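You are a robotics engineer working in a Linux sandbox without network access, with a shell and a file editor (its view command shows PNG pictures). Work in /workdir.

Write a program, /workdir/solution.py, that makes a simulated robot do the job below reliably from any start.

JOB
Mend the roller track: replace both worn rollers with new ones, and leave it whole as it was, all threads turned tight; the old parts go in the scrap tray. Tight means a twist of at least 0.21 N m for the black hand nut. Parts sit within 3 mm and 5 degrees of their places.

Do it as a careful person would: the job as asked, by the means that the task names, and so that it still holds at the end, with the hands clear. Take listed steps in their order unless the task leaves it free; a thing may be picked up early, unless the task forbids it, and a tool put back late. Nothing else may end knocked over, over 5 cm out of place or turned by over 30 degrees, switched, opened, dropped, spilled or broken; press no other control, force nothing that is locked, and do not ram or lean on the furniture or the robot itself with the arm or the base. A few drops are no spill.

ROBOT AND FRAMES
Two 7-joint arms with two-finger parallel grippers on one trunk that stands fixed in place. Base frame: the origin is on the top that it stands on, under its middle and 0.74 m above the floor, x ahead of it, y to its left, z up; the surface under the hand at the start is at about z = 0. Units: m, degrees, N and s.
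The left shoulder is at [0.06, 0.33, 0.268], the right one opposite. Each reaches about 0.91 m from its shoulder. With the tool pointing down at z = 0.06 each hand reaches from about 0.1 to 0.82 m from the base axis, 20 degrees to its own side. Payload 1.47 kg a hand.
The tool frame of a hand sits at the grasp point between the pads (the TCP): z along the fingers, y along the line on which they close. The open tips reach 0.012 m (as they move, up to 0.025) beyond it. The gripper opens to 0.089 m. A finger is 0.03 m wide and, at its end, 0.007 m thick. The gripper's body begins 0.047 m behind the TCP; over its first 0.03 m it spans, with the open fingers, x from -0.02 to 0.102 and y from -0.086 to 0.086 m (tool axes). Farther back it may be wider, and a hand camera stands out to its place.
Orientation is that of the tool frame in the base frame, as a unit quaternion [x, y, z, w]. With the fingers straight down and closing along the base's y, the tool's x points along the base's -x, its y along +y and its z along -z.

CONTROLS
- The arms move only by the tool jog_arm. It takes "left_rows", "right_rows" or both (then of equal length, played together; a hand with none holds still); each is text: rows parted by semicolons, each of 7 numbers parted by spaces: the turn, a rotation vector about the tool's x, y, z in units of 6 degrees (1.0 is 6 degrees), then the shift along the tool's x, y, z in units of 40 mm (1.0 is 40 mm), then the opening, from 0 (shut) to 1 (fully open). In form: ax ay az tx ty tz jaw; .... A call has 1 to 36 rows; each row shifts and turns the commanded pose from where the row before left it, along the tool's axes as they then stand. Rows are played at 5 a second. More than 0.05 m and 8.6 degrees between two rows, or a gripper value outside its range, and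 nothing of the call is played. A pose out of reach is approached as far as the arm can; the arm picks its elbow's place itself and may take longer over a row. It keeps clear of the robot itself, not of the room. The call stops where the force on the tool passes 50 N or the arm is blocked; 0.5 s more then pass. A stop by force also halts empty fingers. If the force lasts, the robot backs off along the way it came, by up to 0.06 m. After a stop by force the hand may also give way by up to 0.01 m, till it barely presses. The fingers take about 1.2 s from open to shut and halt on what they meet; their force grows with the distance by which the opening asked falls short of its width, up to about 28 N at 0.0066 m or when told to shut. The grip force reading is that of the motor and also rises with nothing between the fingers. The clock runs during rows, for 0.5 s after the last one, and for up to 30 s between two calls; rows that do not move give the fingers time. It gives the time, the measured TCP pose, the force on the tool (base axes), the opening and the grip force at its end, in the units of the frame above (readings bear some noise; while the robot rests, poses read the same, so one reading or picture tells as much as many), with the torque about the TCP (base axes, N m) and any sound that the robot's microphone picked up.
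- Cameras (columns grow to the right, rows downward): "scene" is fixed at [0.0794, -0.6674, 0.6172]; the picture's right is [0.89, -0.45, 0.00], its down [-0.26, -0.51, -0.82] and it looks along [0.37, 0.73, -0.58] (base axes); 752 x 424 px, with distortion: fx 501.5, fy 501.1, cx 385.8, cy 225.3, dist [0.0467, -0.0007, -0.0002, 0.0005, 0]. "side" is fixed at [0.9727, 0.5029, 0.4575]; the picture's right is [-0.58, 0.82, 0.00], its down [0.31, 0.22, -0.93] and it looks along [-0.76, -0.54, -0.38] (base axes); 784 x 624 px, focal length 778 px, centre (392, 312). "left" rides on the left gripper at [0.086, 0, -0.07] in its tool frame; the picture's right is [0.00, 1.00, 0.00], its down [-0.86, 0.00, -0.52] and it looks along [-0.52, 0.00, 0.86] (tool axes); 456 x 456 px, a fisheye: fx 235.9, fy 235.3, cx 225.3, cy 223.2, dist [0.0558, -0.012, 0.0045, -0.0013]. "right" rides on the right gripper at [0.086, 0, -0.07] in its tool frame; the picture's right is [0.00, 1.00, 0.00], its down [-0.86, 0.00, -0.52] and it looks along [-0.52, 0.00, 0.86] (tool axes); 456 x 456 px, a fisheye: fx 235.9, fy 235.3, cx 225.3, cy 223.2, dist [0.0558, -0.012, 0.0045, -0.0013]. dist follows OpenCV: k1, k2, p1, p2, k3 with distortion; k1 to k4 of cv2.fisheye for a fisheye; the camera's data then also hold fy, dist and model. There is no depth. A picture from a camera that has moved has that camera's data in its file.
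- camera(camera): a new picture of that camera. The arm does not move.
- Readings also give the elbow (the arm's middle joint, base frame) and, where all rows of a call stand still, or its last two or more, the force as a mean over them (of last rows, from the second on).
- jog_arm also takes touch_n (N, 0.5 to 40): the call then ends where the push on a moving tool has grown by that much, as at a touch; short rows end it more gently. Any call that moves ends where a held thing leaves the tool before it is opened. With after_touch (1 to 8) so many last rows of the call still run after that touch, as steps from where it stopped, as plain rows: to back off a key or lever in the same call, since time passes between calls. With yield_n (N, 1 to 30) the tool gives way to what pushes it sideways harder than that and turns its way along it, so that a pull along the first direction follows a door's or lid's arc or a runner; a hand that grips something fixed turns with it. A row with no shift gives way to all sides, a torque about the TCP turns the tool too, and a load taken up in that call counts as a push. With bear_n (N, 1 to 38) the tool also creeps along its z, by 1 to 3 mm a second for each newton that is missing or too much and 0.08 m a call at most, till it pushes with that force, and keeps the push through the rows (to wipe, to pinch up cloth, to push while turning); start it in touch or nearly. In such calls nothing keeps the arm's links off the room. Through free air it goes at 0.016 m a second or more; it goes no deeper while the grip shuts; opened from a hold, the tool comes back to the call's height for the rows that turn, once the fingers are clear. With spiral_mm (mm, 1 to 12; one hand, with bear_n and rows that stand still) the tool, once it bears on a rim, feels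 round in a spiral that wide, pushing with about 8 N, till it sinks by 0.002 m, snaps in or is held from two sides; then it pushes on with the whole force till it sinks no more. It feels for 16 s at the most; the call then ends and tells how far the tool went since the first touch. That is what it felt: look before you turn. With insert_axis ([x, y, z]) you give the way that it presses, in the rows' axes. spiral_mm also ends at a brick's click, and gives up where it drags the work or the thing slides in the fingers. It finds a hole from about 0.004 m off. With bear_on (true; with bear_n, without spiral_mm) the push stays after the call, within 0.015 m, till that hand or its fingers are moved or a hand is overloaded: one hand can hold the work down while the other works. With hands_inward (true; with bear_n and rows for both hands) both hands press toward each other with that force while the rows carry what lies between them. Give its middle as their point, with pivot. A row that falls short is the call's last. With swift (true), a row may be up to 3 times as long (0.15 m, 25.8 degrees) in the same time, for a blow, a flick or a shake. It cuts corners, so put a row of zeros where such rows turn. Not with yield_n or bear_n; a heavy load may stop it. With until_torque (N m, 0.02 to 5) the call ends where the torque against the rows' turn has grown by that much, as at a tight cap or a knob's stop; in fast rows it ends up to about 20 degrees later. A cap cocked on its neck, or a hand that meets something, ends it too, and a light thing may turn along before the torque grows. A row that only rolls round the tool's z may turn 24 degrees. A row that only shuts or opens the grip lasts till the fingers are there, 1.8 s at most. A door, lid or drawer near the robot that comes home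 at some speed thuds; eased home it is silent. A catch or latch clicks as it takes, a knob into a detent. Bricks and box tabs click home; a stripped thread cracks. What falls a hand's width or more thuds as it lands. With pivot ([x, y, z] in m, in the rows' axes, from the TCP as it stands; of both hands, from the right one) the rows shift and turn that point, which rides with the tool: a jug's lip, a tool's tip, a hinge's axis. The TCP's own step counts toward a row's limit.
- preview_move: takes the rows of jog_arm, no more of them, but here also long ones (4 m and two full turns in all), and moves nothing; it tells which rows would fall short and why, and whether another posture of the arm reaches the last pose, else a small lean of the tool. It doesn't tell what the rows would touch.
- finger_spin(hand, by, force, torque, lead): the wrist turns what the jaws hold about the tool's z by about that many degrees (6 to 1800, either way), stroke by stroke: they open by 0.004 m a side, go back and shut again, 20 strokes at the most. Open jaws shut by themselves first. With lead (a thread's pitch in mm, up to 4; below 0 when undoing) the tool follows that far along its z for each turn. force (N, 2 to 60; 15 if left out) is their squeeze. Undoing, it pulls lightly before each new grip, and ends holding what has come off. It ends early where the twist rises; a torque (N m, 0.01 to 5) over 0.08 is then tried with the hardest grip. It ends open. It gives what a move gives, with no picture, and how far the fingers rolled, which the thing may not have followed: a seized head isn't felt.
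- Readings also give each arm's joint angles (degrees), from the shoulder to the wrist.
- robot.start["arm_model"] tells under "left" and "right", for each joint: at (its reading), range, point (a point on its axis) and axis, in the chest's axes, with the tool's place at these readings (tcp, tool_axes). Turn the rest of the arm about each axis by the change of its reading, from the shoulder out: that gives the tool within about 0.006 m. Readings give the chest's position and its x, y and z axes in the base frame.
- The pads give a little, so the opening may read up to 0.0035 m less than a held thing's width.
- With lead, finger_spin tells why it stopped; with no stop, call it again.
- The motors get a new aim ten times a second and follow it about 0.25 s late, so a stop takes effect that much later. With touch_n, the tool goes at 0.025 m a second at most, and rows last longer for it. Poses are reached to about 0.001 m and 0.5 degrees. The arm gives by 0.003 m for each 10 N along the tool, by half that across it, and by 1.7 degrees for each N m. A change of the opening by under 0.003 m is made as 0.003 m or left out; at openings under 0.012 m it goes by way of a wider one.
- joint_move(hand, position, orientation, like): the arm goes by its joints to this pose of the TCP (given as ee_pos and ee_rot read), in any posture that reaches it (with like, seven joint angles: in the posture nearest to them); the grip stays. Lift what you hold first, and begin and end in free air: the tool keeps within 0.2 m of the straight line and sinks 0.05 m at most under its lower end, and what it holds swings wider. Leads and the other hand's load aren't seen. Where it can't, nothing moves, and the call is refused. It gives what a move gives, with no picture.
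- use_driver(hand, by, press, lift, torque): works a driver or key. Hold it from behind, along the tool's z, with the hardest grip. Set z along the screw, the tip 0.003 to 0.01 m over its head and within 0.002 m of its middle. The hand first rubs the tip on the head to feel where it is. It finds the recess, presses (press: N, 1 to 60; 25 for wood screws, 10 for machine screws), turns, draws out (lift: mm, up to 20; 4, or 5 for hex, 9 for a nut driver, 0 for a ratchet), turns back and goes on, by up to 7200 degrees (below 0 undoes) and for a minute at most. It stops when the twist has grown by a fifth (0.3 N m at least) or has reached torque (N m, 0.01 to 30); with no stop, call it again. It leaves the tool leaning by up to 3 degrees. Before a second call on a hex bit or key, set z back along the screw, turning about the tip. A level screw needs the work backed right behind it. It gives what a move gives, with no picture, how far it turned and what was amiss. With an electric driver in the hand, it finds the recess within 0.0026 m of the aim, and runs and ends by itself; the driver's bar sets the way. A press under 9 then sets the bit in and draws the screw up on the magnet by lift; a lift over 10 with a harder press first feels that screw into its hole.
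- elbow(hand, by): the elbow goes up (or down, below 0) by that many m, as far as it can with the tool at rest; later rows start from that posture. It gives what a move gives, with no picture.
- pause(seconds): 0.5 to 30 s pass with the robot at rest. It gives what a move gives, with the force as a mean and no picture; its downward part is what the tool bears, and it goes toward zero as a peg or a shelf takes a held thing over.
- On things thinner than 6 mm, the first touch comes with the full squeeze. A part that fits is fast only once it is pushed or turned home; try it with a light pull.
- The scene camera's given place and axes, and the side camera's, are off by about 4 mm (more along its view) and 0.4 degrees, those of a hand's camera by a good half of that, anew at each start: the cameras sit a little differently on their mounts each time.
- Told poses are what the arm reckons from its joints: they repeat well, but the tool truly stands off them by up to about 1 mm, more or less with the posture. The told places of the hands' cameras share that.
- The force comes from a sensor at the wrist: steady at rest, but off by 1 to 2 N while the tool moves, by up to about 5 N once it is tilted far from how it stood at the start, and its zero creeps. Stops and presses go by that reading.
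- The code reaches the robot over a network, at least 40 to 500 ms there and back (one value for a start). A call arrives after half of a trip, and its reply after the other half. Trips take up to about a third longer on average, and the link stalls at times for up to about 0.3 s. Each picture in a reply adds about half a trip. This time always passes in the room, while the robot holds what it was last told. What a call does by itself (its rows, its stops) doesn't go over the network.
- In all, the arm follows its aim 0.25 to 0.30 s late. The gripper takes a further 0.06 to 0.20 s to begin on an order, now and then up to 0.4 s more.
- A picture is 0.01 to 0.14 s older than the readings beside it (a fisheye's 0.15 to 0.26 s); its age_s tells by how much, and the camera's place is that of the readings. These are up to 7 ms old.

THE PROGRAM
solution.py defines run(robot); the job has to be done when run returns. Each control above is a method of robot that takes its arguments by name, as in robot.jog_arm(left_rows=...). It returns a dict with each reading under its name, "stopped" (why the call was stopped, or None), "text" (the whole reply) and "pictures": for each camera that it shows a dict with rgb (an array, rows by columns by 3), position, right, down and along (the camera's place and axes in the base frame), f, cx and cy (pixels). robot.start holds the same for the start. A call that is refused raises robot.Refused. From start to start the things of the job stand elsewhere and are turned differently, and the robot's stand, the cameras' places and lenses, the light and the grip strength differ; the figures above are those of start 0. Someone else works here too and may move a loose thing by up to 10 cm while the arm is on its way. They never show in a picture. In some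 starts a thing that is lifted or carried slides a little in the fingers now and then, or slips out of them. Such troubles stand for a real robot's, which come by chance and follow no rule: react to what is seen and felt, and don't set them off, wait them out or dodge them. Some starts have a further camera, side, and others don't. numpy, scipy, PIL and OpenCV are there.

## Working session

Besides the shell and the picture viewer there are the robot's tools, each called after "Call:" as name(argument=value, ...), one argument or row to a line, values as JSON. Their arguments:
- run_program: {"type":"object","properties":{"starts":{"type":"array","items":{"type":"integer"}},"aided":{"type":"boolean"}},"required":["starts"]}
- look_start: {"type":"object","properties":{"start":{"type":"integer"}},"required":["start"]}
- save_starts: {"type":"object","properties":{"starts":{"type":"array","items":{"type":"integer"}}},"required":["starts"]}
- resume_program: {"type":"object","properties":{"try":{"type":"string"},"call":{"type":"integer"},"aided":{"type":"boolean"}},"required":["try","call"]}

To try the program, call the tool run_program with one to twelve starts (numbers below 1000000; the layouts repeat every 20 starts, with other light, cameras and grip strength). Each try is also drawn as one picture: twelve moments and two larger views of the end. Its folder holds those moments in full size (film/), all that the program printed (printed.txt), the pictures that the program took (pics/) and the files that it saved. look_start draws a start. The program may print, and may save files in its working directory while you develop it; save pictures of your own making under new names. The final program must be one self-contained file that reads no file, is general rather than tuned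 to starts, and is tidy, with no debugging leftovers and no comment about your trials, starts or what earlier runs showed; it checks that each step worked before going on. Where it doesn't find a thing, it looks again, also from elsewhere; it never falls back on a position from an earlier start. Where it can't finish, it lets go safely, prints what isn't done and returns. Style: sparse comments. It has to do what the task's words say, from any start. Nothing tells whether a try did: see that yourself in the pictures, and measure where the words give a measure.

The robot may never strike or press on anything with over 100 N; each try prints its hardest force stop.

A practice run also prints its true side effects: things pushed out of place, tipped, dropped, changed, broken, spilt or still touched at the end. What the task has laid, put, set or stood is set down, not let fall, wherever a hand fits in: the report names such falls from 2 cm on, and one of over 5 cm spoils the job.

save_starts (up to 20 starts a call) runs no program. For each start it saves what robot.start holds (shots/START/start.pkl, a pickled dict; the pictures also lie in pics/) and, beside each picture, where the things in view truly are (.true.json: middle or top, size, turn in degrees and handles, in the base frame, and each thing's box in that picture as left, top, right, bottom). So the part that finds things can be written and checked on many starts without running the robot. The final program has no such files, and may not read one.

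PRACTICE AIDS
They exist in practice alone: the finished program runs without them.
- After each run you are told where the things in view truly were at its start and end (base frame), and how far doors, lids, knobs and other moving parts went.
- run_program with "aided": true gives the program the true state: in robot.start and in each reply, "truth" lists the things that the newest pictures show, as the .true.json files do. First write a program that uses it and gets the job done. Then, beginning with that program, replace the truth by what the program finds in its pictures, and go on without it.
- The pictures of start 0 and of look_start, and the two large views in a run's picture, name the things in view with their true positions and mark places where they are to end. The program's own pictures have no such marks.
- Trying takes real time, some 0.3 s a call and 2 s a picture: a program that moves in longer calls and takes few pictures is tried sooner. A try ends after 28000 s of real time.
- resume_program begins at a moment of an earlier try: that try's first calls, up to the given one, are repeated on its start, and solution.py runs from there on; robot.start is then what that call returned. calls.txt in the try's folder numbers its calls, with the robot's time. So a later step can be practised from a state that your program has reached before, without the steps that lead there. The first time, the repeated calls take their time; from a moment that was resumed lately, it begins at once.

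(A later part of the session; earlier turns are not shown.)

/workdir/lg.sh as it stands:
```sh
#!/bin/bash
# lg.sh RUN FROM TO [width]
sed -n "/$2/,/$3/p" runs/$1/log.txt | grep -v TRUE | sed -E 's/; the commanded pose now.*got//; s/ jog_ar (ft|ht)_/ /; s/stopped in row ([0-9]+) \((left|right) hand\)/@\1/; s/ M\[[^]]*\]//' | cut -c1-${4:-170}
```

Call:
run_program(
  starts=[9,10,11,13,14,15,16,17,18,19],
  aided=true,
)

```text
start 9: the program ran to its end; ended at 606 s after 124 calls; force stops 0; side effects: none; picture: runs/010_start9/film.png
truly, at the start (base frame, m): orange roller middle [0.33, 0.23, 0.046], turned -90.0 degrees; orange roller middle [0.228, 0.432, 0.025], turned -93.0 degrees; orange roller middle [0.33, 0.126, 0.046], turned -90.0 degrees; orange roller middle [0.224, 0.372, 0.025], turned -93.0 degrees; orange roller middle [0.33, 0.022, 0.046], turned -90.0 degrees; orange roller middle [0.33, -0.03, 0.046], turned -90.0 degrees; white guide rail middle [0.271, 0.1, 0.064], turned -90.0 degrees; white guide rail middle [0.389, 0.1, 0.064], turned -90.0 degrees; yellow sensor bridge middle [0.33, 0.1, 0.089], turned -90.0 degrees; black hand nut middle [0.271, 0.1, 0.094], turned -90.0 degrees; black hand nut middle [0.389, 0.1, 0.094], turned -90.0 degrees; worn roller middle [0.33, 0.178, 0.046], turned -90.0 degrees; worn roller middle [0.33, 0.074, 0.046], turned -90.0 degrees; scrap top [0.266, -0.203, 0.004], turned -54.0 degrees; roller cradle middle [0.226, 0.402, 0.014], turned -93.0 degrees; scrap tray middle [0.266, -0.203, 0.018], turned -54.0 degrees
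truly, at the end (base frame, m): orange roller middle [0.33, 0.23, 0.046], turned -90.0 degrees; orange roller middle [0.228, 0.432, 0.025], turned -93.0 degrees; orange roller middle [0.33, 0.126, 0.046], turned -90.0 degrees; orange roller middle [0.224, 0.372, 0.025], turned -93.0 degrees; orange roller middle [0.33, 0.022, 0.046], turned -90.0 degrees; orange roller middle [0.33, -0.03, 0.046], turned -90.0 degrees; white guide rail middle [0.396, 0.47, 0.009], turned -70.0 degrees; white guide rail middle [0.389, 0.1, 0.064], turned -90.0 degrees; yellow sensor bridge middle [0.26, 0.621, 0.016], turned -50.0 degrees; black hand nut middle [0.154, 0.665, 0.009], turned -91.0 degrees; black hand nut middle [0.425, -0.116, 0.009], turned -172.0 degrees; worn roller middle [0.33, 0.178, 0.046], turned -90.0 degrees; worn roller middle [0.33, 0.074, 0.046], turned -90.0 degrees; scrap top [0.266, -0.203, 0.004], turned -54.0 degrees; leaflet middle [0.614, 0.069, 0.133], turned -88.0 degrees; scrap tray middle [0.266, -0.203, 0.018], turned -54.0 degrees
Stopped: the fingers are empty. Not done: take off the far rail; find the worn rollers
e "solution.py", line 1005, in run
    _run(spy)
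    ~~~~^^^^^
  File "solution.py", line 906, in run
    job.left.rise(job.left.z + 0.05)
    ~~~~~~~~~~~~~^^^^^^^^^^^^^^^^^^^
  File "solution.py", line 449, in rise
    self.move(at_height(self.aim, z), step)
    ~~~~~~~~~^^^^^^^^^^^^^^^^^^^^^^^^^^^^^^
  File "solution.py", line 430, in move
    self.jog(self.path(self.aim, target, step, swing), **options)
    ~~~~~~~~^^^^^^^^^^^^^^^^^^^^^^^^^^^^^^^^^^^^^^^^^^^^^^^^^^^^^
  File "solution.py", line 423, in jog
    raise Slipped("the fingers are empty")
<run_path>.Slipped: the fingers are empty

start 10: the program ran to its end; ended at 1264 s after 354 calls; force stops 0; side effects: none; picture: runs/010_start10/film.png
truly, at the start (base frame, m): orange roller middle [0.38, 0.18, 0.046], turned -90.0 degrees; orange roller middle [0.373, 0.358, 0.025], turned -69.0 degrees; orange roller middle [0.38, 0.076, 0.046], turned -90.0 degrees; orange roller middle [0.394, 0.302, 0.025], turned -69.0 degrees; orange roller middle [0.38, -0.028, 0.046], turned -90.0 degrees; orange roller middle [0.38, -0.08, 0.046], turned -90.0 degrees; white guide rail middle [0.321, 0.05, 0.064], turned -90.0 degrees; white guide rail middle [0.439, 0.05, 0.064], turned -90.0 degrees; yellow sensor bridge middle [0.38, 0.05, 0.089], turned -90.0 degrees; black hand nut middle [0.321, 0.05, 0.094], turned -90.0 degrees; black hand nut middle [0.439, 0.05, 0.094], turned -90.0 degrees; worn roller middle [0.38, 0.128, 0.046], turned -90.0 degrees; worn roller middle [0.38, 0.024, 0.046], turned -90.0 degrees; scrap top [0.421, -0.225, 0.004], turned -107.0 degrees; leaflet middle [0.666, 0.142, 0.133], turned -93.0 degrees; roller cradle middle [0.383, 0.33, 0.014], turned -69.0 degrees
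truly, at the end (base frame, m): orange roller middle [0.38, 0.18, 0.046], turned -90.0 degrees; orange roller middle [0.381, 0.024, 0.046], turned -90.0 degrees; orange roller middle [0.38, 0.076, 0.046], turned -90.0 degrees; orange roller middle [0.379, 0.128, 0.046], turned -90.0 degrees; orange roller middle [0.38, -0.028, 0.046], turned -90.0 degrees; orange roller middle [0.38, -0.08, 0.046], turned -90.0 degrees; white guide rail middle [0.321, 0.05, 0.064], turned -90.0 degrees; white guide rail middle [0.439, 0.049, 0.064], turned -90.0 degrees; yellow sensor bridge middle [0.381, 0.05, 0.089], turned -90.0 degrees; black hand nut middle [0.321, 0.05, 0.094], turned -124.0 degrees; black hand nut middle [0.439, 0.05, 0.094], turned -111.0 degrees; worn roller middle [0.43, -0.197, 0.018], turned -106.0 degrees; worn roller middle [0.416, -0.245, 0.018], turned -107.0 degrees; scrap top [0.421, -0.225, 0.004], turned -107.0 degrees; roller cradle middle [0.383, 0.33, 0.014], turned -69.0 degrees; leaflet middle [0.666, 0.142, 0.133], turned -93.0 degrees

start 11: the program ran to its end; ended at 495 s after 79 calls; force stops 0; side effects: none; picture: runs/010_start11/film.png
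truly, at the start (base frame, m): orange roller middle [0.28, 0.13, 0.046], turned -90.0 degrees; orange roller middle [0.346, 0.325, 0.025], turned -121.0 degrees; orange roller middle [0.28, 0.026, 0.046], turned -90.0 degrees; orange roller middle [0.315, 0.273, 0.025], turned -121.0 degrees; orange roller middle [0.28, -0.078, 0.046], turned -90.0 degrees; orange roller middle [0.28, -0.13, 0.046], turned -90.0 degrees; white guide rail middle [0.221, 0.0, 0.064], turned -90.0 degrees; white guide rail middle [0.339, 0.0, 0.064], turned -90.0 degrees; yellow sensor bridge middle [0.28, 0.0, 0.089], turned -90.0 degrees; black hand nut middle [0.221, 0.0, 0.094], turned -90.0 degrees; black hand nut middle [0.339, 0.0, 0.094], turned -90.0 degrees; worn roller middle [0.28, 0.078, 0.046], turned -90.0 degrees; worn roller middle [0.28, -0.026, 0.046], turned -90.0 degrees; scrap top [0.274, -0.339, 0.004], turned -96.0 degrees; leaflet middle [0.553, 0.006, 0.133], turned -92.0 degrees; scrap tray middle [0.274, -0.339, 0.018], turned -96.0 degrees
truly, at the end (base frame, m): orange roller middle [0.28, 0.13, 0.046], turned -90.0 degrees; orange roller middle [0.346, 0.325, 0.025], turned -121.0 degrees; orange roller middle [0.28, 0.026, 0.046], turned -90.0 degrees; orange roller middle [0.315, 0.273, 0.025], turned -121.0 degrees; orange roller middle [0.28, -0.078, 0.046], turned -90.0 degrees; orange roller middle [0.28, -0.13, 0.046], turned -90.0 degrees; white guide rail middle [0.221, 0.0, 0.064], turned -90.0 degrees; white guide rail middle [0.339, 0.0, 0.064], turned -90.0 degrees; yellow sensor bridge middle [0.28, 0.0, 0.089], turned -90.0 degrees; black hand nut middle [0.53, 0.426, 0.009], turned 30.0 degrees; black hand nut middle [0.199, 0.591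, 0.009], turned -91.0 degrees; worn roller middle [0.28, 0.078, 0.046], turned -90.0 degrees; worn roller middle [0.28, -0.026, 0.046], turned -90.0 degrees; scrap top [0.274, -0.339, 0.004], turned -96.0 degrees; leaflet middle [0.553, 0.006, 0.133], turned -92.0 degrees; roller cradle middle [0.331, 0.299, 0.014], turned -121.0 degrees
Stopped: row 7 steps farther than a row can; nothing moved. Not done: take off the bridge; take off the near rail

start 13: the program ran to its end; ended at 624 s after 140 calls; force stops 0; side effects: none; picture: runs/010_start13/film.png
truly, at the start (base frame, m): orange roller middle [0.28, 0.13, 0.046], turned -90.0 degrees; orange roller middle [0.232, 0.331, 0.025], turned -106.0 degrees; orange roller middle [0.28, 0.026, 0.046], turned -90.0 degrees; orange roller middle [0.215, 0.273, 0.025], turned -106.0 degrees; orange roller middle [0.28, -0.078, 0.046], turned -90.0 degrees; orange roller middle [0.28, -0.13, 0.046], turned -90.0 degrees; white guide rail middle [0.221, 0.0, 0.064], turned -90.0 degrees; white guide rail middle [0.339, 0.0, 0.064], turned -90.0 degrees; yellow sensor bridge middle [0.28, 0.0, 0.089], turned -90.0 degrees; black hand nut middle [0.221, 0.0, 0.094], turned -90.0 degrees; black hand nut middle [0.339, 0.0, 0.094], turned -90.0 degrees; worn roller middle [0.28, 0.078, 0.046], turned -90.0 degrees; worn roller middle [0.28, -0.026, 0.046], turned -90.0 degrees; scrap top [0.318, -0.326, 0.004], turned -71.0 degrees; scrap tray middle [0.318, -0.326, 0.018], turned -71.0 degrees; leaflet middle [0.57, 0.049, 0.133], turned -86.0 degrees
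truly, at the end (base frame, m): orange roller middle [0.28, 0.13, 0.046], turned -90.0 degrees; orange roller middle [0.232, 0.331, 0.025], turned -106.0 degrees; orange roller middle [0.28, 0.026, 0.046], turned -90.0 degrees; orange roller middle [0.215, 0.273, 0.025], turned -106.0 degrees; orange roller middle [0.28, -0.078, 0.046], turned -90.0 degrees; orange roller middle [0.28, -0.13, 0.046], turned -90.0 degrees; white guide rail middle [0.395, 0.439, 0.009], turned -90.0 degrees; white guide rail middle [0.215, 0.591, 0.009], turned -30.0 degrees; yellow sensor bridge middle [0.469, 0.591, 0.016], turned -140.0 degrees; black hand nut middle [0.469, 0.38, 0.009], turned 10.0 degrees; black hand nut middle [0.365, 0.23, 0.009], turned -10.0 degrees; worn roller middle [0.28, 0.078, 0.046], turned -90.0 degrees; worn roller middle [0.28, -0.026, 0.046], turned -90.0 degrees; scrap top [0.318, -0.326, 0.004], turned -71.0 degrees; leaflet middle [0.57, 0.049, 0.133], turned -86.0 degrees; roller cradle middle [0.223, 0.302, 0.014], turned -106.0 degrees
Stopped: row 7 steps farther than a row can; nothing moved. Not done: find the worn rollers; scrap worn roller 1

start 14: the program ran to its end; ended at 1228 s after 354 calls; force stops 0; side effects: none; picture: runs/010_start14/film.png
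truly, at the start (base frame, m): orange roller middle [0.38, 0.23, 0.046], turned -90.0 degrees; orange roller middle [0.296, 0.419, 0.025], turned -103.0 degrees; orange roller middle [0.38, 0.126, 0.046], turned -90.0 degrees; orange roller middle [0.283, 0.36, 0.025], turned -103.0 degrees; orange roller middle [0.38, 0.022, 0.046], turned -90.0 degrees; orange roller middle [0.38, -0.03, 0.046], turned -90.0 degrees; white guide rail middle [0.321, 0.1, 0.064], turned -90.0 degrees; white guide rail middle [0.439, 0.1, 0.064], turned -90.0 degrees; yellow sensor bridge middle [0.38, 0.1, 0.089], turned -90.0 degrees; black hand nut middle [0.321, 0.1, 0.094], turned -90.0 degrees; black hand nut middle [0.439, 0.1, 0.094], turned -90.0 degrees; worn roller middle [0.38, 0.178, 0.046], turned -90.0 degrees; worn roller middle [0.38, 0.074, 0.046], turned -90.0 degrees; scrap top [0.294, -0.191, 0.004], turned -89.0 degrees; roller cradle middle [0.29, 0.39, 0.014], turned -103.0 degrees; leaflet middle [0.601, 0.157, 0.133], turned -90.0 degrees
truly, at the end (base frame, m): orange roller middle [0.38, 0.23, 0.046], turned -90.0 degrees; orange roller middle [0.38, 0.074, 0.046], turned -90.0 degrees; orange roller middle [0.38, 0.126, 0.046], turned -90.0 degrees; orange roller middle [0.381, 0.178, 0.046], turned -90.0 degrees; orange roller middle [0.38, 0.022, 0.046], turned -90.0 degrees; orange roller middle [0.38, -0.03, 0.046], turned -90.0 degrees; white guide rail middle [0.321, 0.1, 0.064], turned -90.0 degrees; white guide rail middle [0.439, 0.1, 0.064], turned -90.0 degrees; yellow sensor bridge middle [0.38, 0.1, 0.089], turned -90.0 degrees; black hand nut middle [0.321, 0.1, 0.094], turned -127.0 degrees; black hand nut middle [0.439, 0.1, 0.094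], turned -121.0 degrees; worn roller middle [0.294, -0.167, 0.018], turned -89.0 degrees; worn roller middle [0.295, -0.216, 0.018], turned -89.0 degrees; scrap top [0.294, -0.191, 0.004], turned -89.0 degrees; leaflet middle [0.601, 0.157, 0.133], turned -90.0 degrees; roller cradle middle [0.29, 0.39, 0.014], turned -103.0 degrees

start 15: the program ran to its end; ended at 1318 s after 343 calls; force stops 0; side effects: none; picture: runs/010_start15/film.png
truly, at the start (base frame, m): orange roller middle [0.43, 0.33, 0.046], turned -90.0 degrees; orange roller middle [0.446, 0.547, 0.025], turned -85.0 degrees; orange roller middle [0.43, 0.226, 0.046], turned -90.0 degrees; orange roller middle [0.451, 0.488, 0.025], turned -85.0 degrees; orange roller middle [0.43, 0.122, 0.046], turned -90.0 degrees; orange roller middle [0.43, 0.07, 0.046], turned -90.0 degrees; white guide rail middle [0.371, 0.2, 0.064], turned -90.0 degrees; white guide rail middle [0.489, 0.2, 0.064], turned -90.0 degrees; yellow sensor bridge middle [0.43, 0.2, 0.089], turned -90.0 degrees; black hand nut middle [0.371, 0.2, 0.094], turned -90.0 degrees; black hand nut middle [0.489, 0.2, 0.094], turned -90.0 degrees; worn roller middle [0.43, 0.278, 0.046], turned -90.0 degrees; worn roller middle [0.43, 0.174, 0.046], turned -90.0 degrees; scrap top [0.439, -0.084, 0.004], turned -93.0 degrees; scrap tray middle [0.439, -0.084, 0.018], turned -93.0 degrees; roller cradle middle [0.449, 0.517, 0.014], turned -85.0 degrees
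truly, at the end (base frame, m): orange roller middle [0.43, 0.33, 0.046], turned -90.0 degrees; orange roller middle [0.431, 0.278, 0.046], turned -90.0 degrees; orange roller middle [0.43, 0.226, 0.046], turned -90.0 degrees; orange roller middle [0.43, 0.174, 0.046], turned -90.0 degrees; orange roller middle [0.43, 0.122, 0.046], turned -90.0 degrees; orange roller middle [0.43, 0.07, 0.046], turned -90.0 degrees; white guide rail middle [0.371, 0.2, 0.064], turned -90.0 degrees; white guide rail middle [0.489, 0.2, 0.064], turned -90.0 degrees; yellow sensor bridge middle [0.431, 0.2, 0.089], turned -90.0 degrees; black hand nut middle [0.371, 0.2, 0.094], turned -119.0 degrees; black hand nut middle [0.489, 0.2, 0.094], turned -136.0 degrees; worn roller middle [0.44, -0.06, 0.018], turned -93.0 degrees; worn roller middle [0.438, -0.109, 0.018], turned -93.0 degrees; scrap top [0.439, -0.084, 0.004], turned -93.0 degrees; leaflet middle [0.712, 0.121, 0.133], turned -86.0 degrees; scrap tray middle [0.439, -0.084, 0.018], turned -93.0 degrees

start 16: the program ran to its end; ended at 512 s after 91 calls; force stops 0; side effects: rt bridge is still touched; picture: runs/010_start16/film.png
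truly, at the start (base frame, m): orange roller middle [0.28, 0.23, 0.046], turned -90.0 degrees; orange roller middle [0.368, 0.405, 0.025], turned -82.0 degrees; orange roller middle [0.28, 0.126, 0.046], turned -90.0 degrees; orange roller middle [0.377, 0.345, 0.025], turned -82.0 degrees; orange roller middle [0.28, 0.022, 0.046], turned -90.0 degrees; orange roller middle [0.28, -0.03, 0.046], turned -90.0 degrees; white guide rail middle [0.221, 0.1, 0.064], turned -90.0 degrees; white guide rail middle [0.339, 0.1, 0.064], turned -90.0 degrees; yellow sensor bridge middle [0.28, 0.1, 0.089], turned -90.0 degrees; black hand nut middle [0.221, 0.1, 0.094], turned -90.0 degrees; black hand nut middle [0.339, 0.1, 0.094], turned -90.0 degrees; worn roller middle [0.28, 0.178, 0.046], turned -90.0 degrees; worn roller middle [0.28, 0.074, 0.046], turned -90.0 degrees; scrap top [0.28, -0.167, 0.004], turned -76.0 degrees; leaflet middle [0.529, 0.027, 0.133], turned -90.0 degrees; roller cradle middle [0.373, 0.375, 0.014], turned -82.0 degrees
truly, at the end (base frame, m): orange roller middle [0.28, 0.23, 0.046], turned -90.0 degrees; orange roller middle [0.368, 0.405, 0.025], turned -82.0 degrees; orange roller middle [0.28, 0.126, 0.046], turned -90.0 degrees; orange roller middle [0.377, 0.345, 0.025], turned -82.0 degrees; orange roller middle [0.28, 0.022, 0.046], turned -90.0 degrees; orange roller middle [0.28, -0.03, 0.046], turned -90.0 degrees; white guide rail middle [0.221, 0.1, 0.064], turned -90.0 degrees; white guide rail middle [0.339, 0.1, 0.064], turned -90.0 degrees; yellow sensor bridge middle [0.111, 0.68, 0.192], turned -100.0 degrees; black hand nut middle [0.499, 0.65, 0.009], turned -96.0 degrees; black hand nut middle [0.365, 0.59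, 0.009], turned -101.0 degrees; worn roller middle [0.28, 0.178, 0.046], turned -90.0 degrees; worn roller middle [0.28, 0.074, 0.046], turned -90.0 degrees; scrap top [0.28, -0.167, 0.004], turned -76.0 degrees; circlip carton middle [0.6, -0.535, 0.045], turned -98.0 degrees; roller cradle middle [0.373, 0.375, 0.014], turned -82.0 degrees
Stopped: row 7 steps farther than a row can; nothing moved. Not done: take off the bridge; take off the near rail

start 17: the program ran to its end; ended at 1259 s after 349 calls; force stops 0; side effects: none; picture: runs/010_start17/film.png
truly, at the start (base frame, m): orange roller middle [0.38, 0.23, 0.046], turned -90.0 degrees; orange roller middle [0.373, 0.421, 0.025], turned -101.0 degrees; orange roller middle [0.38, 0.126, 0.046], turned -90.0 degrees; orange roller middle [0.362, 0.362, 0.025], turned -101.0 degrees; orange roller middle [0.38, 0.022, 0.046], turned -90.0 degrees; orange roller middle [0.38, -0.03, 0.046], turned -90.0 degrees; white guide rail middle [0.321, 0.1, 0.064], turned -90.0 degrees; white guide rail middle [0.439, 0.1, 0.064], turned -90.0 degrees; yellow sensor bridge middle [0.38, 0.1, 0.089], turned -90.0 degrees; black hand nut middle [0.321, 0.1, 0.094], turned -90.0 degrees; black hand nut middle [0.439, 0.1, 0.094], turned -90.0 degrees; worn roller middle [0.38, 0.178, 0.046], turned -90.0 degrees; worn roller middle [0.38, 0.074, 0.046], turned -90.0 degrees; scrap top [0.415, -0.202, 0.004], turned -92.0 degrees; roller cradle middle [0.368, 0.391, 0.014], turned -101.0 degrees; leaflet middle [0.664, 0.151, 0.133], turned -92.0 degrees
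truly, at the end (base frame, m): orange roller middle [0.38, 0.23, 0.046], turned -90.0 degrees; orange roller middle [0.381, 0.074, 0.046], turned -90.0 degrees; orange roller middle [0.38, 0.126, 0.046], turned -90.0 degrees; orange roller middle [0.38, 0.178, 0.046], turned -90.0 degrees; orange roller middle [0.38, 0.022, 0.046], turned -90.0 degrees; orange roller middle [0.38, -0.03, 0.046], turned -90.0 degrees; white guide rail middle [0.321, 0.1, 0.064], turned -90.0 degrees; white guide rail middle [0.439, 0.1, 0.064], turned -90.0 degrees; yellow sensor bridge middle [0.381, 0.1, 0.089], turned -90.0 degrees; black hand nut middle [0.321, 0.1, 0.094], turned -126.0 degrees; black hand nut middle [0.439, 0.1, 0.094], turned -125.0 degrees; worn roller middle [0.416, -0.176, 0.018], turned -93.0 degrees; worn roller middle [0.414, -0.226, 0.018], turned -92.0 degrees; scrap top [0.415, -0.202, 0.004], turned -92.0 degrees; leaflet middle [0.664, 0.151, 0.133], turned -92.0 degrees; roller cradle middle [0.368, 0.391, 0.014], turned -101.0 degrees

start 18: the program ran to its end; ended at 738 s after 236 calls; force stops 0; side effects: none; picture: runs/010_start18/film.png
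truly, at the start (base frame, m): orange roller middle [0.43, 0.18, 0.046], turned -90.0 degrees; orange roller middle [0.453, 0.319, 0.025], turned -97.0 degrees; orange roller middle [0.43, 0.076, 0.046], turned -90.0 degrees; orange roller middle [0.445, 0.259, 0.025], turned -97.0 degrees; orange roller middle [0.43, -0.028, 0.046], turned -90.0 degrees; orange roller middle [0.43, -0.08, 0.046], turned -90.0 degrees; white guide rail middle [0.371, 0.05, 0.064], turned -90.0 degrees; white guide rail middle [0.489, 0.05, 0.064], turned -90.0 degrees; yellow sensor bridge middle [0.43, 0.05, 0.089], turned -90.0 degrees; black hand nut middle [0.371, 0.05, 0.094], turned -90.0 degrees; black hand nut middle [0.489, 0.05, 0.094], turned -90.0 degrees; worn roller middle [0.43, 0.128, 0.046], turned -90.0 degrees; worn roller middle [0.43, 0.024, 0.046], turned -90.0 degrees; scrap top [0.396, -0.282, 0.004], turned -127.0 degrees; roller cradle middle [0.449, 0.289, 0.014], turned -97.0 degrees; leaflet middle [0.706, 0.118, 0.133], turned -88.0 degrees
truly, at the end (base frame, m): orange roller middle [0.43, 0.18, 0.046], turned -90.0 degrees; orange roller middle [0.431, 0.128, 0.046], turned -90.0 degrees; orange roller middle [0.43, 0.076, 0.046], turned -90.0 degrees; orange roller middle [0.43, 0.024, 0.046], turned -90.0 degrees; orange roller middle [0.43, -0.028, 0.046], turned -90.0 degrees; orange roller middle [0.43, -0.08, 0.046], turned -90.0 degrees; white guide rail middle [0.232, 0.02, 0.009], turned -90.0 degrees; white guide rail middle [0.405, 0.422, 0.009], turned -20.0 degrees; yellow sensor bridge middle [0.515, 0.5, 0.016], turned -130.0 degrees; black hand nut middle [0.367, 0.56, 0.009], turned -90.0 degrees; black hand nut middle [0.499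, 0.635, 0.009], turned -91.0 degrees; worn roller middle [0.415, -0.263, 0.018], turned -128.0 degrees; worn roller middle [0.385, -0.301, 0.018], turned -128.0 degrees; scrap top [0.396, -0.282, 0.004], turned -127.0 degrees; roller cradle middle [0.449, 0.289, 0.014], turned -97.0 degrees; leaflet middle [0.706, 0.118, 0.133], turned -88.0 degrees
Stopped: the fingers are empty. Not done: put back the far rail; put back the near rail
e "solution.py", line 1005, in run
    _run(spy)
    ~~~~^^^^^
  File "solution.py", line 906, in run
    job.left.rise(job.left.z + 0.05)
    ~~~~~~~~~~~~~^^^^^^^^^^^^^^^^^^^
  File "solution.py", line 449, in rise
    self.move(at_height(self.aim, z), step)
    ~~~~~~~~~^^^^^^^^^^^^^^^^^^^^^^^^^^^^^^
  File "solution.py", line 430, in move
    self.jog(self.path(self.aim, target, step, swing), **options)
    ~~~~~~~~^^^^^^^^^^^^^^^^^^^^^^^^^^^^^^^^^^^^^^^^^^^^^^^^^^^^^
  File "solution.py", line 423, in jog
    raise Slipped("the fingers are empty")
<run_path>.Slipped: the fingers are empty

start 19: the program ran to its end; ended at 1231 s after 356 calls; force stops 0; side effects: none; picture: runs/010_start19/film.png
truly, at the start (base frame, m): orange roller middle [0.38, 0.18, 0.046], turned -90.0 degrees; orange roller middle [0.356, 0.348, 0.025], turned -70.0 degrees; orange roller middle [0.38, 0.076, 0.046], turned -90.0 degrees; orange roller middle [0.376, 0.291, 0.025], turned -70.0 degrees; orange roller middle [0.38, -0.028, 0.046], turned -90.0 degrees; orange roller middle [0.38, -0.08, 0.046], turned -90.0 degrees; white guide rail middle [0.321, 0.05, 0.064], turned -90.0 degrees; white guide rail middle [0.439, 0.05, 0.064], turned -90.0 degrees; yellow sensor bridge middle [0.38, 0.05, 0.089], turned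 -90.0 degrees; black hand nut middle [0.321, 0.05, 0.094], turned -90.0 degrees; black hand nut middle [0.439, 0.05, 0.094], turned -90.0 degrees; worn roller middle [0.38, 0.128, 0.046], turned -90.0 degrees; worn roller middle [0.38, 0.024, 0.046], turned -90.0 degrees; scrap top [0.337, -0.264, 0.004], turned -58.0 degrees; leaflet middle [0.598, 0.162, 0.133], turned -87.0 degrees; roller cradle middle [0.366, 0.319, 0.014], turned -70.0 degrees
truly, at the end (base frame, m): orange roller middle [0.38, 0.18, 0.046], turned -90.0 degrees; orange roller middle [0.38, 0.024, 0.046], turned -90.0 degrees; orange roller middle [0.38, 0.076, 0.046], turned -90.0 degrees; orange roller middle [0.38, 0.128, 0.046], turned -90.0 degrees; orange roller middle [0.38, -0.028, 0.046], turned -90.0 degrees; orange roller middle [0.38, -0.08, 0.046], turned -90.0 degrees; white guide rail middle [0.321, 0.05, 0.064], turned -90.0 degrees; white guide rail middle [0.44, 0.049, 0.064], turned -90.0 degrees; yellow sensor bridge middle [0.381, 0.05, 0.089], turned -90.0 degrees; black hand nut middle [0.321, 0.05, 0.094], turned -123.0 degrees; black hand nut middle [0.439, 0.05, 0.094], turned -121.0 degrees; worn roller middle [0.322, -0.244, 0.018], turned -58.0 degrees; worn roller middle [0.348, -0.286, 0.018], turned -58.0 degrees; scrap top [0.337, -0.264, 0.004], turned -58.0 degrees; leaflet middle [0.598, 0.162, 0.133], turned -87.0 degrees; roller cradle middle [0.366, 0.319, 0.014], turned -70.0 degrees
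```

```bash
cd /workdir; ./lg.sh 010_start9 'STEP take off the far' END 260 | head -12;  ./lg.sh 010_start18 'STEP put back the far' END 260 | head -14; ./lg.sh 010_start10 'STEP tighten the far' END 260 | grep finger; for r in 9 10 14 15 17 18 19; do echo == $r; grep -E '## in hand' runs/010_start$r/log.txt | python3 -c "
import sys,re
for l in sys.stdin:
    v=[[float(a) for a in m.replace('|','').split()] for m in re.findall('<(.*?)>',l)]
    if abs(v[1][0]-v[0][0])>2.5 or abs(v[1][2]-v[0][2])>2 or abs(v[1][4])>2.2: print(l[3:150].strip())
"; grep -E '## insert .* [1-5] |## cand' runs/010_start$r/log.txt | cut -c1-120; done; grep -h -E '## (seated|tray|down)' runs/010_start10/log.txt | cut -c1-110
```

```text
## STEP take off the far rail at call 112 cpu 10.820
113 [588] l rows=3 <394.6 469.7 154.7 | 0.2 -0.1 -70.0> F[-0.8, -0.2, 0.7] w0.0356 g0 q[-17 145 -85]  
114 [591] l rows=11 <387.6 100.6 154.5 | -0.2 0.2 -89.8> F[-1.0, 0.0, 0.5] w0.0356 g0 q[ -7 138 -55]  
115 [592] l rows=1 <388.9 100.6 129.6 | -0.1 0.1 -89.7> F[-0.7, -0.4, 0.8] w0.0356 g0 q[ -5 140 -55]  
117 [594] l camera  <388.5 100.8 129.3 | -0.1 0.1 -89.7> F[-0.8, -0.4, 0.6] w0.0356 g0 q[ -5 140 -55]  
## locate far rail <388.4 100.8 64.0 | 0.0 0.0 -89.8> <388.3 100.9 64.2 | 0.0 -0.1 -89.8> 0.944
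118 [596] l rows=1 <388.2 101.0 118.5 | -0.1 0.1 -89.8> F[-0.7, -0.2, 0.8] w0.0356 g0 q[ -3 140 -55]  
119 [598] l rows=7,touch_n=4.0 <388.6 101.1 83.3 | -0.1 0.1 -89.7> F[-1.1, -0.2, 0.9] w0.0356 g0 q[  1 142 -55]  
120 [600] l rows=1 <388.5 101.0 83.5 | -0.1 0.1 -89.8> F[-1.4, -0.1, 1.3] w0.0181 g28 q[  1 142 -55]  
122 [601] l camera  <388.6 101.0 83.5 | -0.1 0.1 -89.7> F[-1.2, -0.2, 1.1] w0.0181 g28 q[  1 142 -55]  
## gripped far rail <0.2 0.0 -19.3 | 0.0 0.0 0.0> <0.3 -0.5 -19.1 | 0.0 -0.2 -0.0> 0.831
123 [605] l rows=7 <388.8 100.8 133.5 | -0.1 0.1 -89.7> F[-0.8, -0.2, 0.7] w0.0 g16 q[ -5 139 -55] @7: the held thing left the tool; the commanded pose is now the measured one 
## STEP put back the far rail at call 224 cpu 18.094
225 [724] l rows=2 <430.6 127.9 155.5 | -0.0 0.1 -0.2> F[-0.4, -0.3, 0.5] w0.0357 g0 q[-18 133  46]  
226 [727] l rows=10 <409.5 440.4 154.0 | -0.4 0.2 -19.5> F[-0.3, 0.0, 0.4] w0.0357 g0 q[-51 140   3]  
227 [728] l rows=2 <409.6 439.8 73.5 | -0.2 0.2 -19.9> F[-0.6, -0.2, 0.1] w0.0357 g0 q[-49 144   6]  
229 [729] l camera  <409.4 439.5 73.3 | -0.2 0.1 -19.9> F[-0.3, -0.1, 0.3] w0.0357 g0 q[-49 144   6]  
## locate far rail <410.0 440.0 9.0 | 0.0 0.0 -20.0> <411.6 439.5 9.6 | -0.0 -0.0 -20.0> 1.000
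230 [730] l rows=1 <410.8 439.0 63.1 | -0.2 0.1 -19.9> F[-0.2, -0.2, 0.4] w0.0357 g0 q[-49 144   7]  
231 [732] l rows=7,touch_n=4.0 <411.0 439.4 28.4 | -0.2 0.1 -19.9> F[-0.4, 0.0, 0.4] w0.0357 g0 q[-49 144  10]  
232 [734] l rows=1 <411.0 439.2 28.3 | -0.2 0.1 -19.9> F[-0.6, 0.1, 0.4] w0.0179 g28 q[-49 144  10]  
234 [735] l camera  <411.0 439.3 28.2 | -0.2 -0.0 -19.9> F[-0.2, 0.1, 0.4] w0.0179 g28 q[-49 144  10]  
## gripped far rail <0.5 0.0 -18.7 | 0.0 0.0 0.0> <0.4 -0.2 -18.7 | 0.0 -0.1 0.0> 1.000
235 [736] l rows=5 <410.2 438.8 123.0 | 0.0 -0.2 -19.9> F[-0.6, 0.2, 0.4] w0.0 g22 q[-50 143   4] @4: the held thing left the tool; the commanded pose is now the measured one 
236 [738] l rows=2 <410.4 438.6 172.8 | 0.0 -0.1 -19.9> F[-0.2, 0.0, 0.3] w0.0 g22 q[-51 139   2]  
Traceback (most recent call last):
344 [1144] l finger by=1800,lead=1.25,force=15,torque=0.3 <440.3 50.2 117.1 | 0.2 0.2 160.5> F[0.0, -0.5, -0.5] w0.0475 g0 q[  11  126 -157]  ['fingers rolled: 1100.0', 'strokes: 7']
345 [1209] l finger by=1800,lead=1.25,force=15,torque=0.3 <439.7 50.4 113.0 | 0.0 -0.1 160.2> F[0.2, -1.0, -0.1] w0.0475 g0 q[  11  126 -157]  ['fingers rolled: 900.0', 'strokes: 6']
346 [1244] l finger by=1800,lead=1.25,force=15,torque=0.3 <439.2 50.6 111.7 | -0.3 -0.3 -27.2> F[0.0, -0.2, -0.3] w0.0475 g0 q[ 10 126  12] the twist at the wrist rose to the torque asked for ['fingers rolled: 182.0', 'strokes: 4']
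347 [1257] l finger by=90,force=15,torque=0.3 <439.2 50.5 111.5 | -0.1 -0.3 -28.6> F[0.2, -0.7, -0.2] w0.0473 g0 q[ 10 126  11] the twist at the wrist rose to the torque asked for ['fingers rolled: 1.0', 'strokes: 2']
== 9
in hand bridge <0.2 0.0 -21.8 | 0.0 0.0 0.0> <0.6 -0.1 -25.0 | -0.0 0.2 0.2> 0.989 <1.3 -0.3 -21.8 | -0.0 0.0 0.1> 0.522
== 10
== 14
== 15
## insert new roller 1 -0.101 <0.2 -0.1 -0.1 | -0.1 0.3 0.1>
== 17
in hand far nut <-0.7 0.0 -19.2 | 0.0 0.0 0.0> <-0.9 0.2 -22.0 | 0.0 -0.1 -0.0> 0.838 <1.6 0.2 -19.2 | 0.0 0.0 -0.0> 0.839
== 18
in hand new roller <-0.8 0.0 -13.5 | 0.0 0.0 0.0> <1.8 0.0 -12.1 | 0.0 0.2 0.1> 0.790 <-0.6 -0.0 -13.5 | -0.0 0.0 0.1> 0.790
== 19
in hand new roller <-0.6 0.0 -12.7 | 0.0 0.0 0.0> <2.3 0.4 -11.9 | -0.0 0.6 -0.1> 0.641 <-0.4 0.3 -12.7 | 0.0 0.0 0.0> 0.746
## down near nut <0.4 -0.2 0.0 | 0.2 0.0 -0.2>
## down far nut <-1.0 0.2 1.4 | 0.0 -0.2 -0.1>
## down bridge <0.5 -0.3 0.3 | 0.1 0.0 -0.1>
## down near rail <-0.0 -0.5 0.2 | -0.2 -0.2 -0.1>
## down far rail <0.0 0.2 0.2 | 0.1 0.0 0.3>
## tray <422.2 -223.5 33.5 | 0.0 0.0 -17.0> [0.930 0.382 0.930 0.056]
## down worn roller <0.1 0.4 -0.1 | -0.1 -0.1 -0.2>
## tray <421.4 -224.5 33.2 | 0.0 0.0 -17.0> [0.969 0.000 0.000 0.800]
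## tray <422.2 -223.3 33.4 | 0.0 0.0 -17.0> [0.917 0.159 0.917 0.159]
## down worn roller <-0.6 1.0 0.2 | 0.0 -0.1 0.2>
## tray <421.3 -224.6 32.5 | 0.0 0.0 -17.1> [0.968 0.000 0.000 0.333]
## seated new roller <1.2 -0.3 0.8 | 0.0 -0.0 -0.1> 0.793
## seated new roller <0.2 -0.2 0.7 | 0.0 0.0 0.1> 0.768
## seated far rail <0.4 0.3 0.2 | 0.0 -0.0 0.0> 0.934
## seated near rail <0.4 0.2 0.3 | -0.0 0.0 -0.1> 0.896
## seated bridge <0.5 0.3 -0.1 | -0.0 -0.1 -0.1> 0.923
## seated near nut <0.2 -0.0 -0.2 | 0.0 0.0 0.0> 0.976
## seated far nut <0.3 0.1 -0.1 | 0.0 0.0 0.0> 1.000
```

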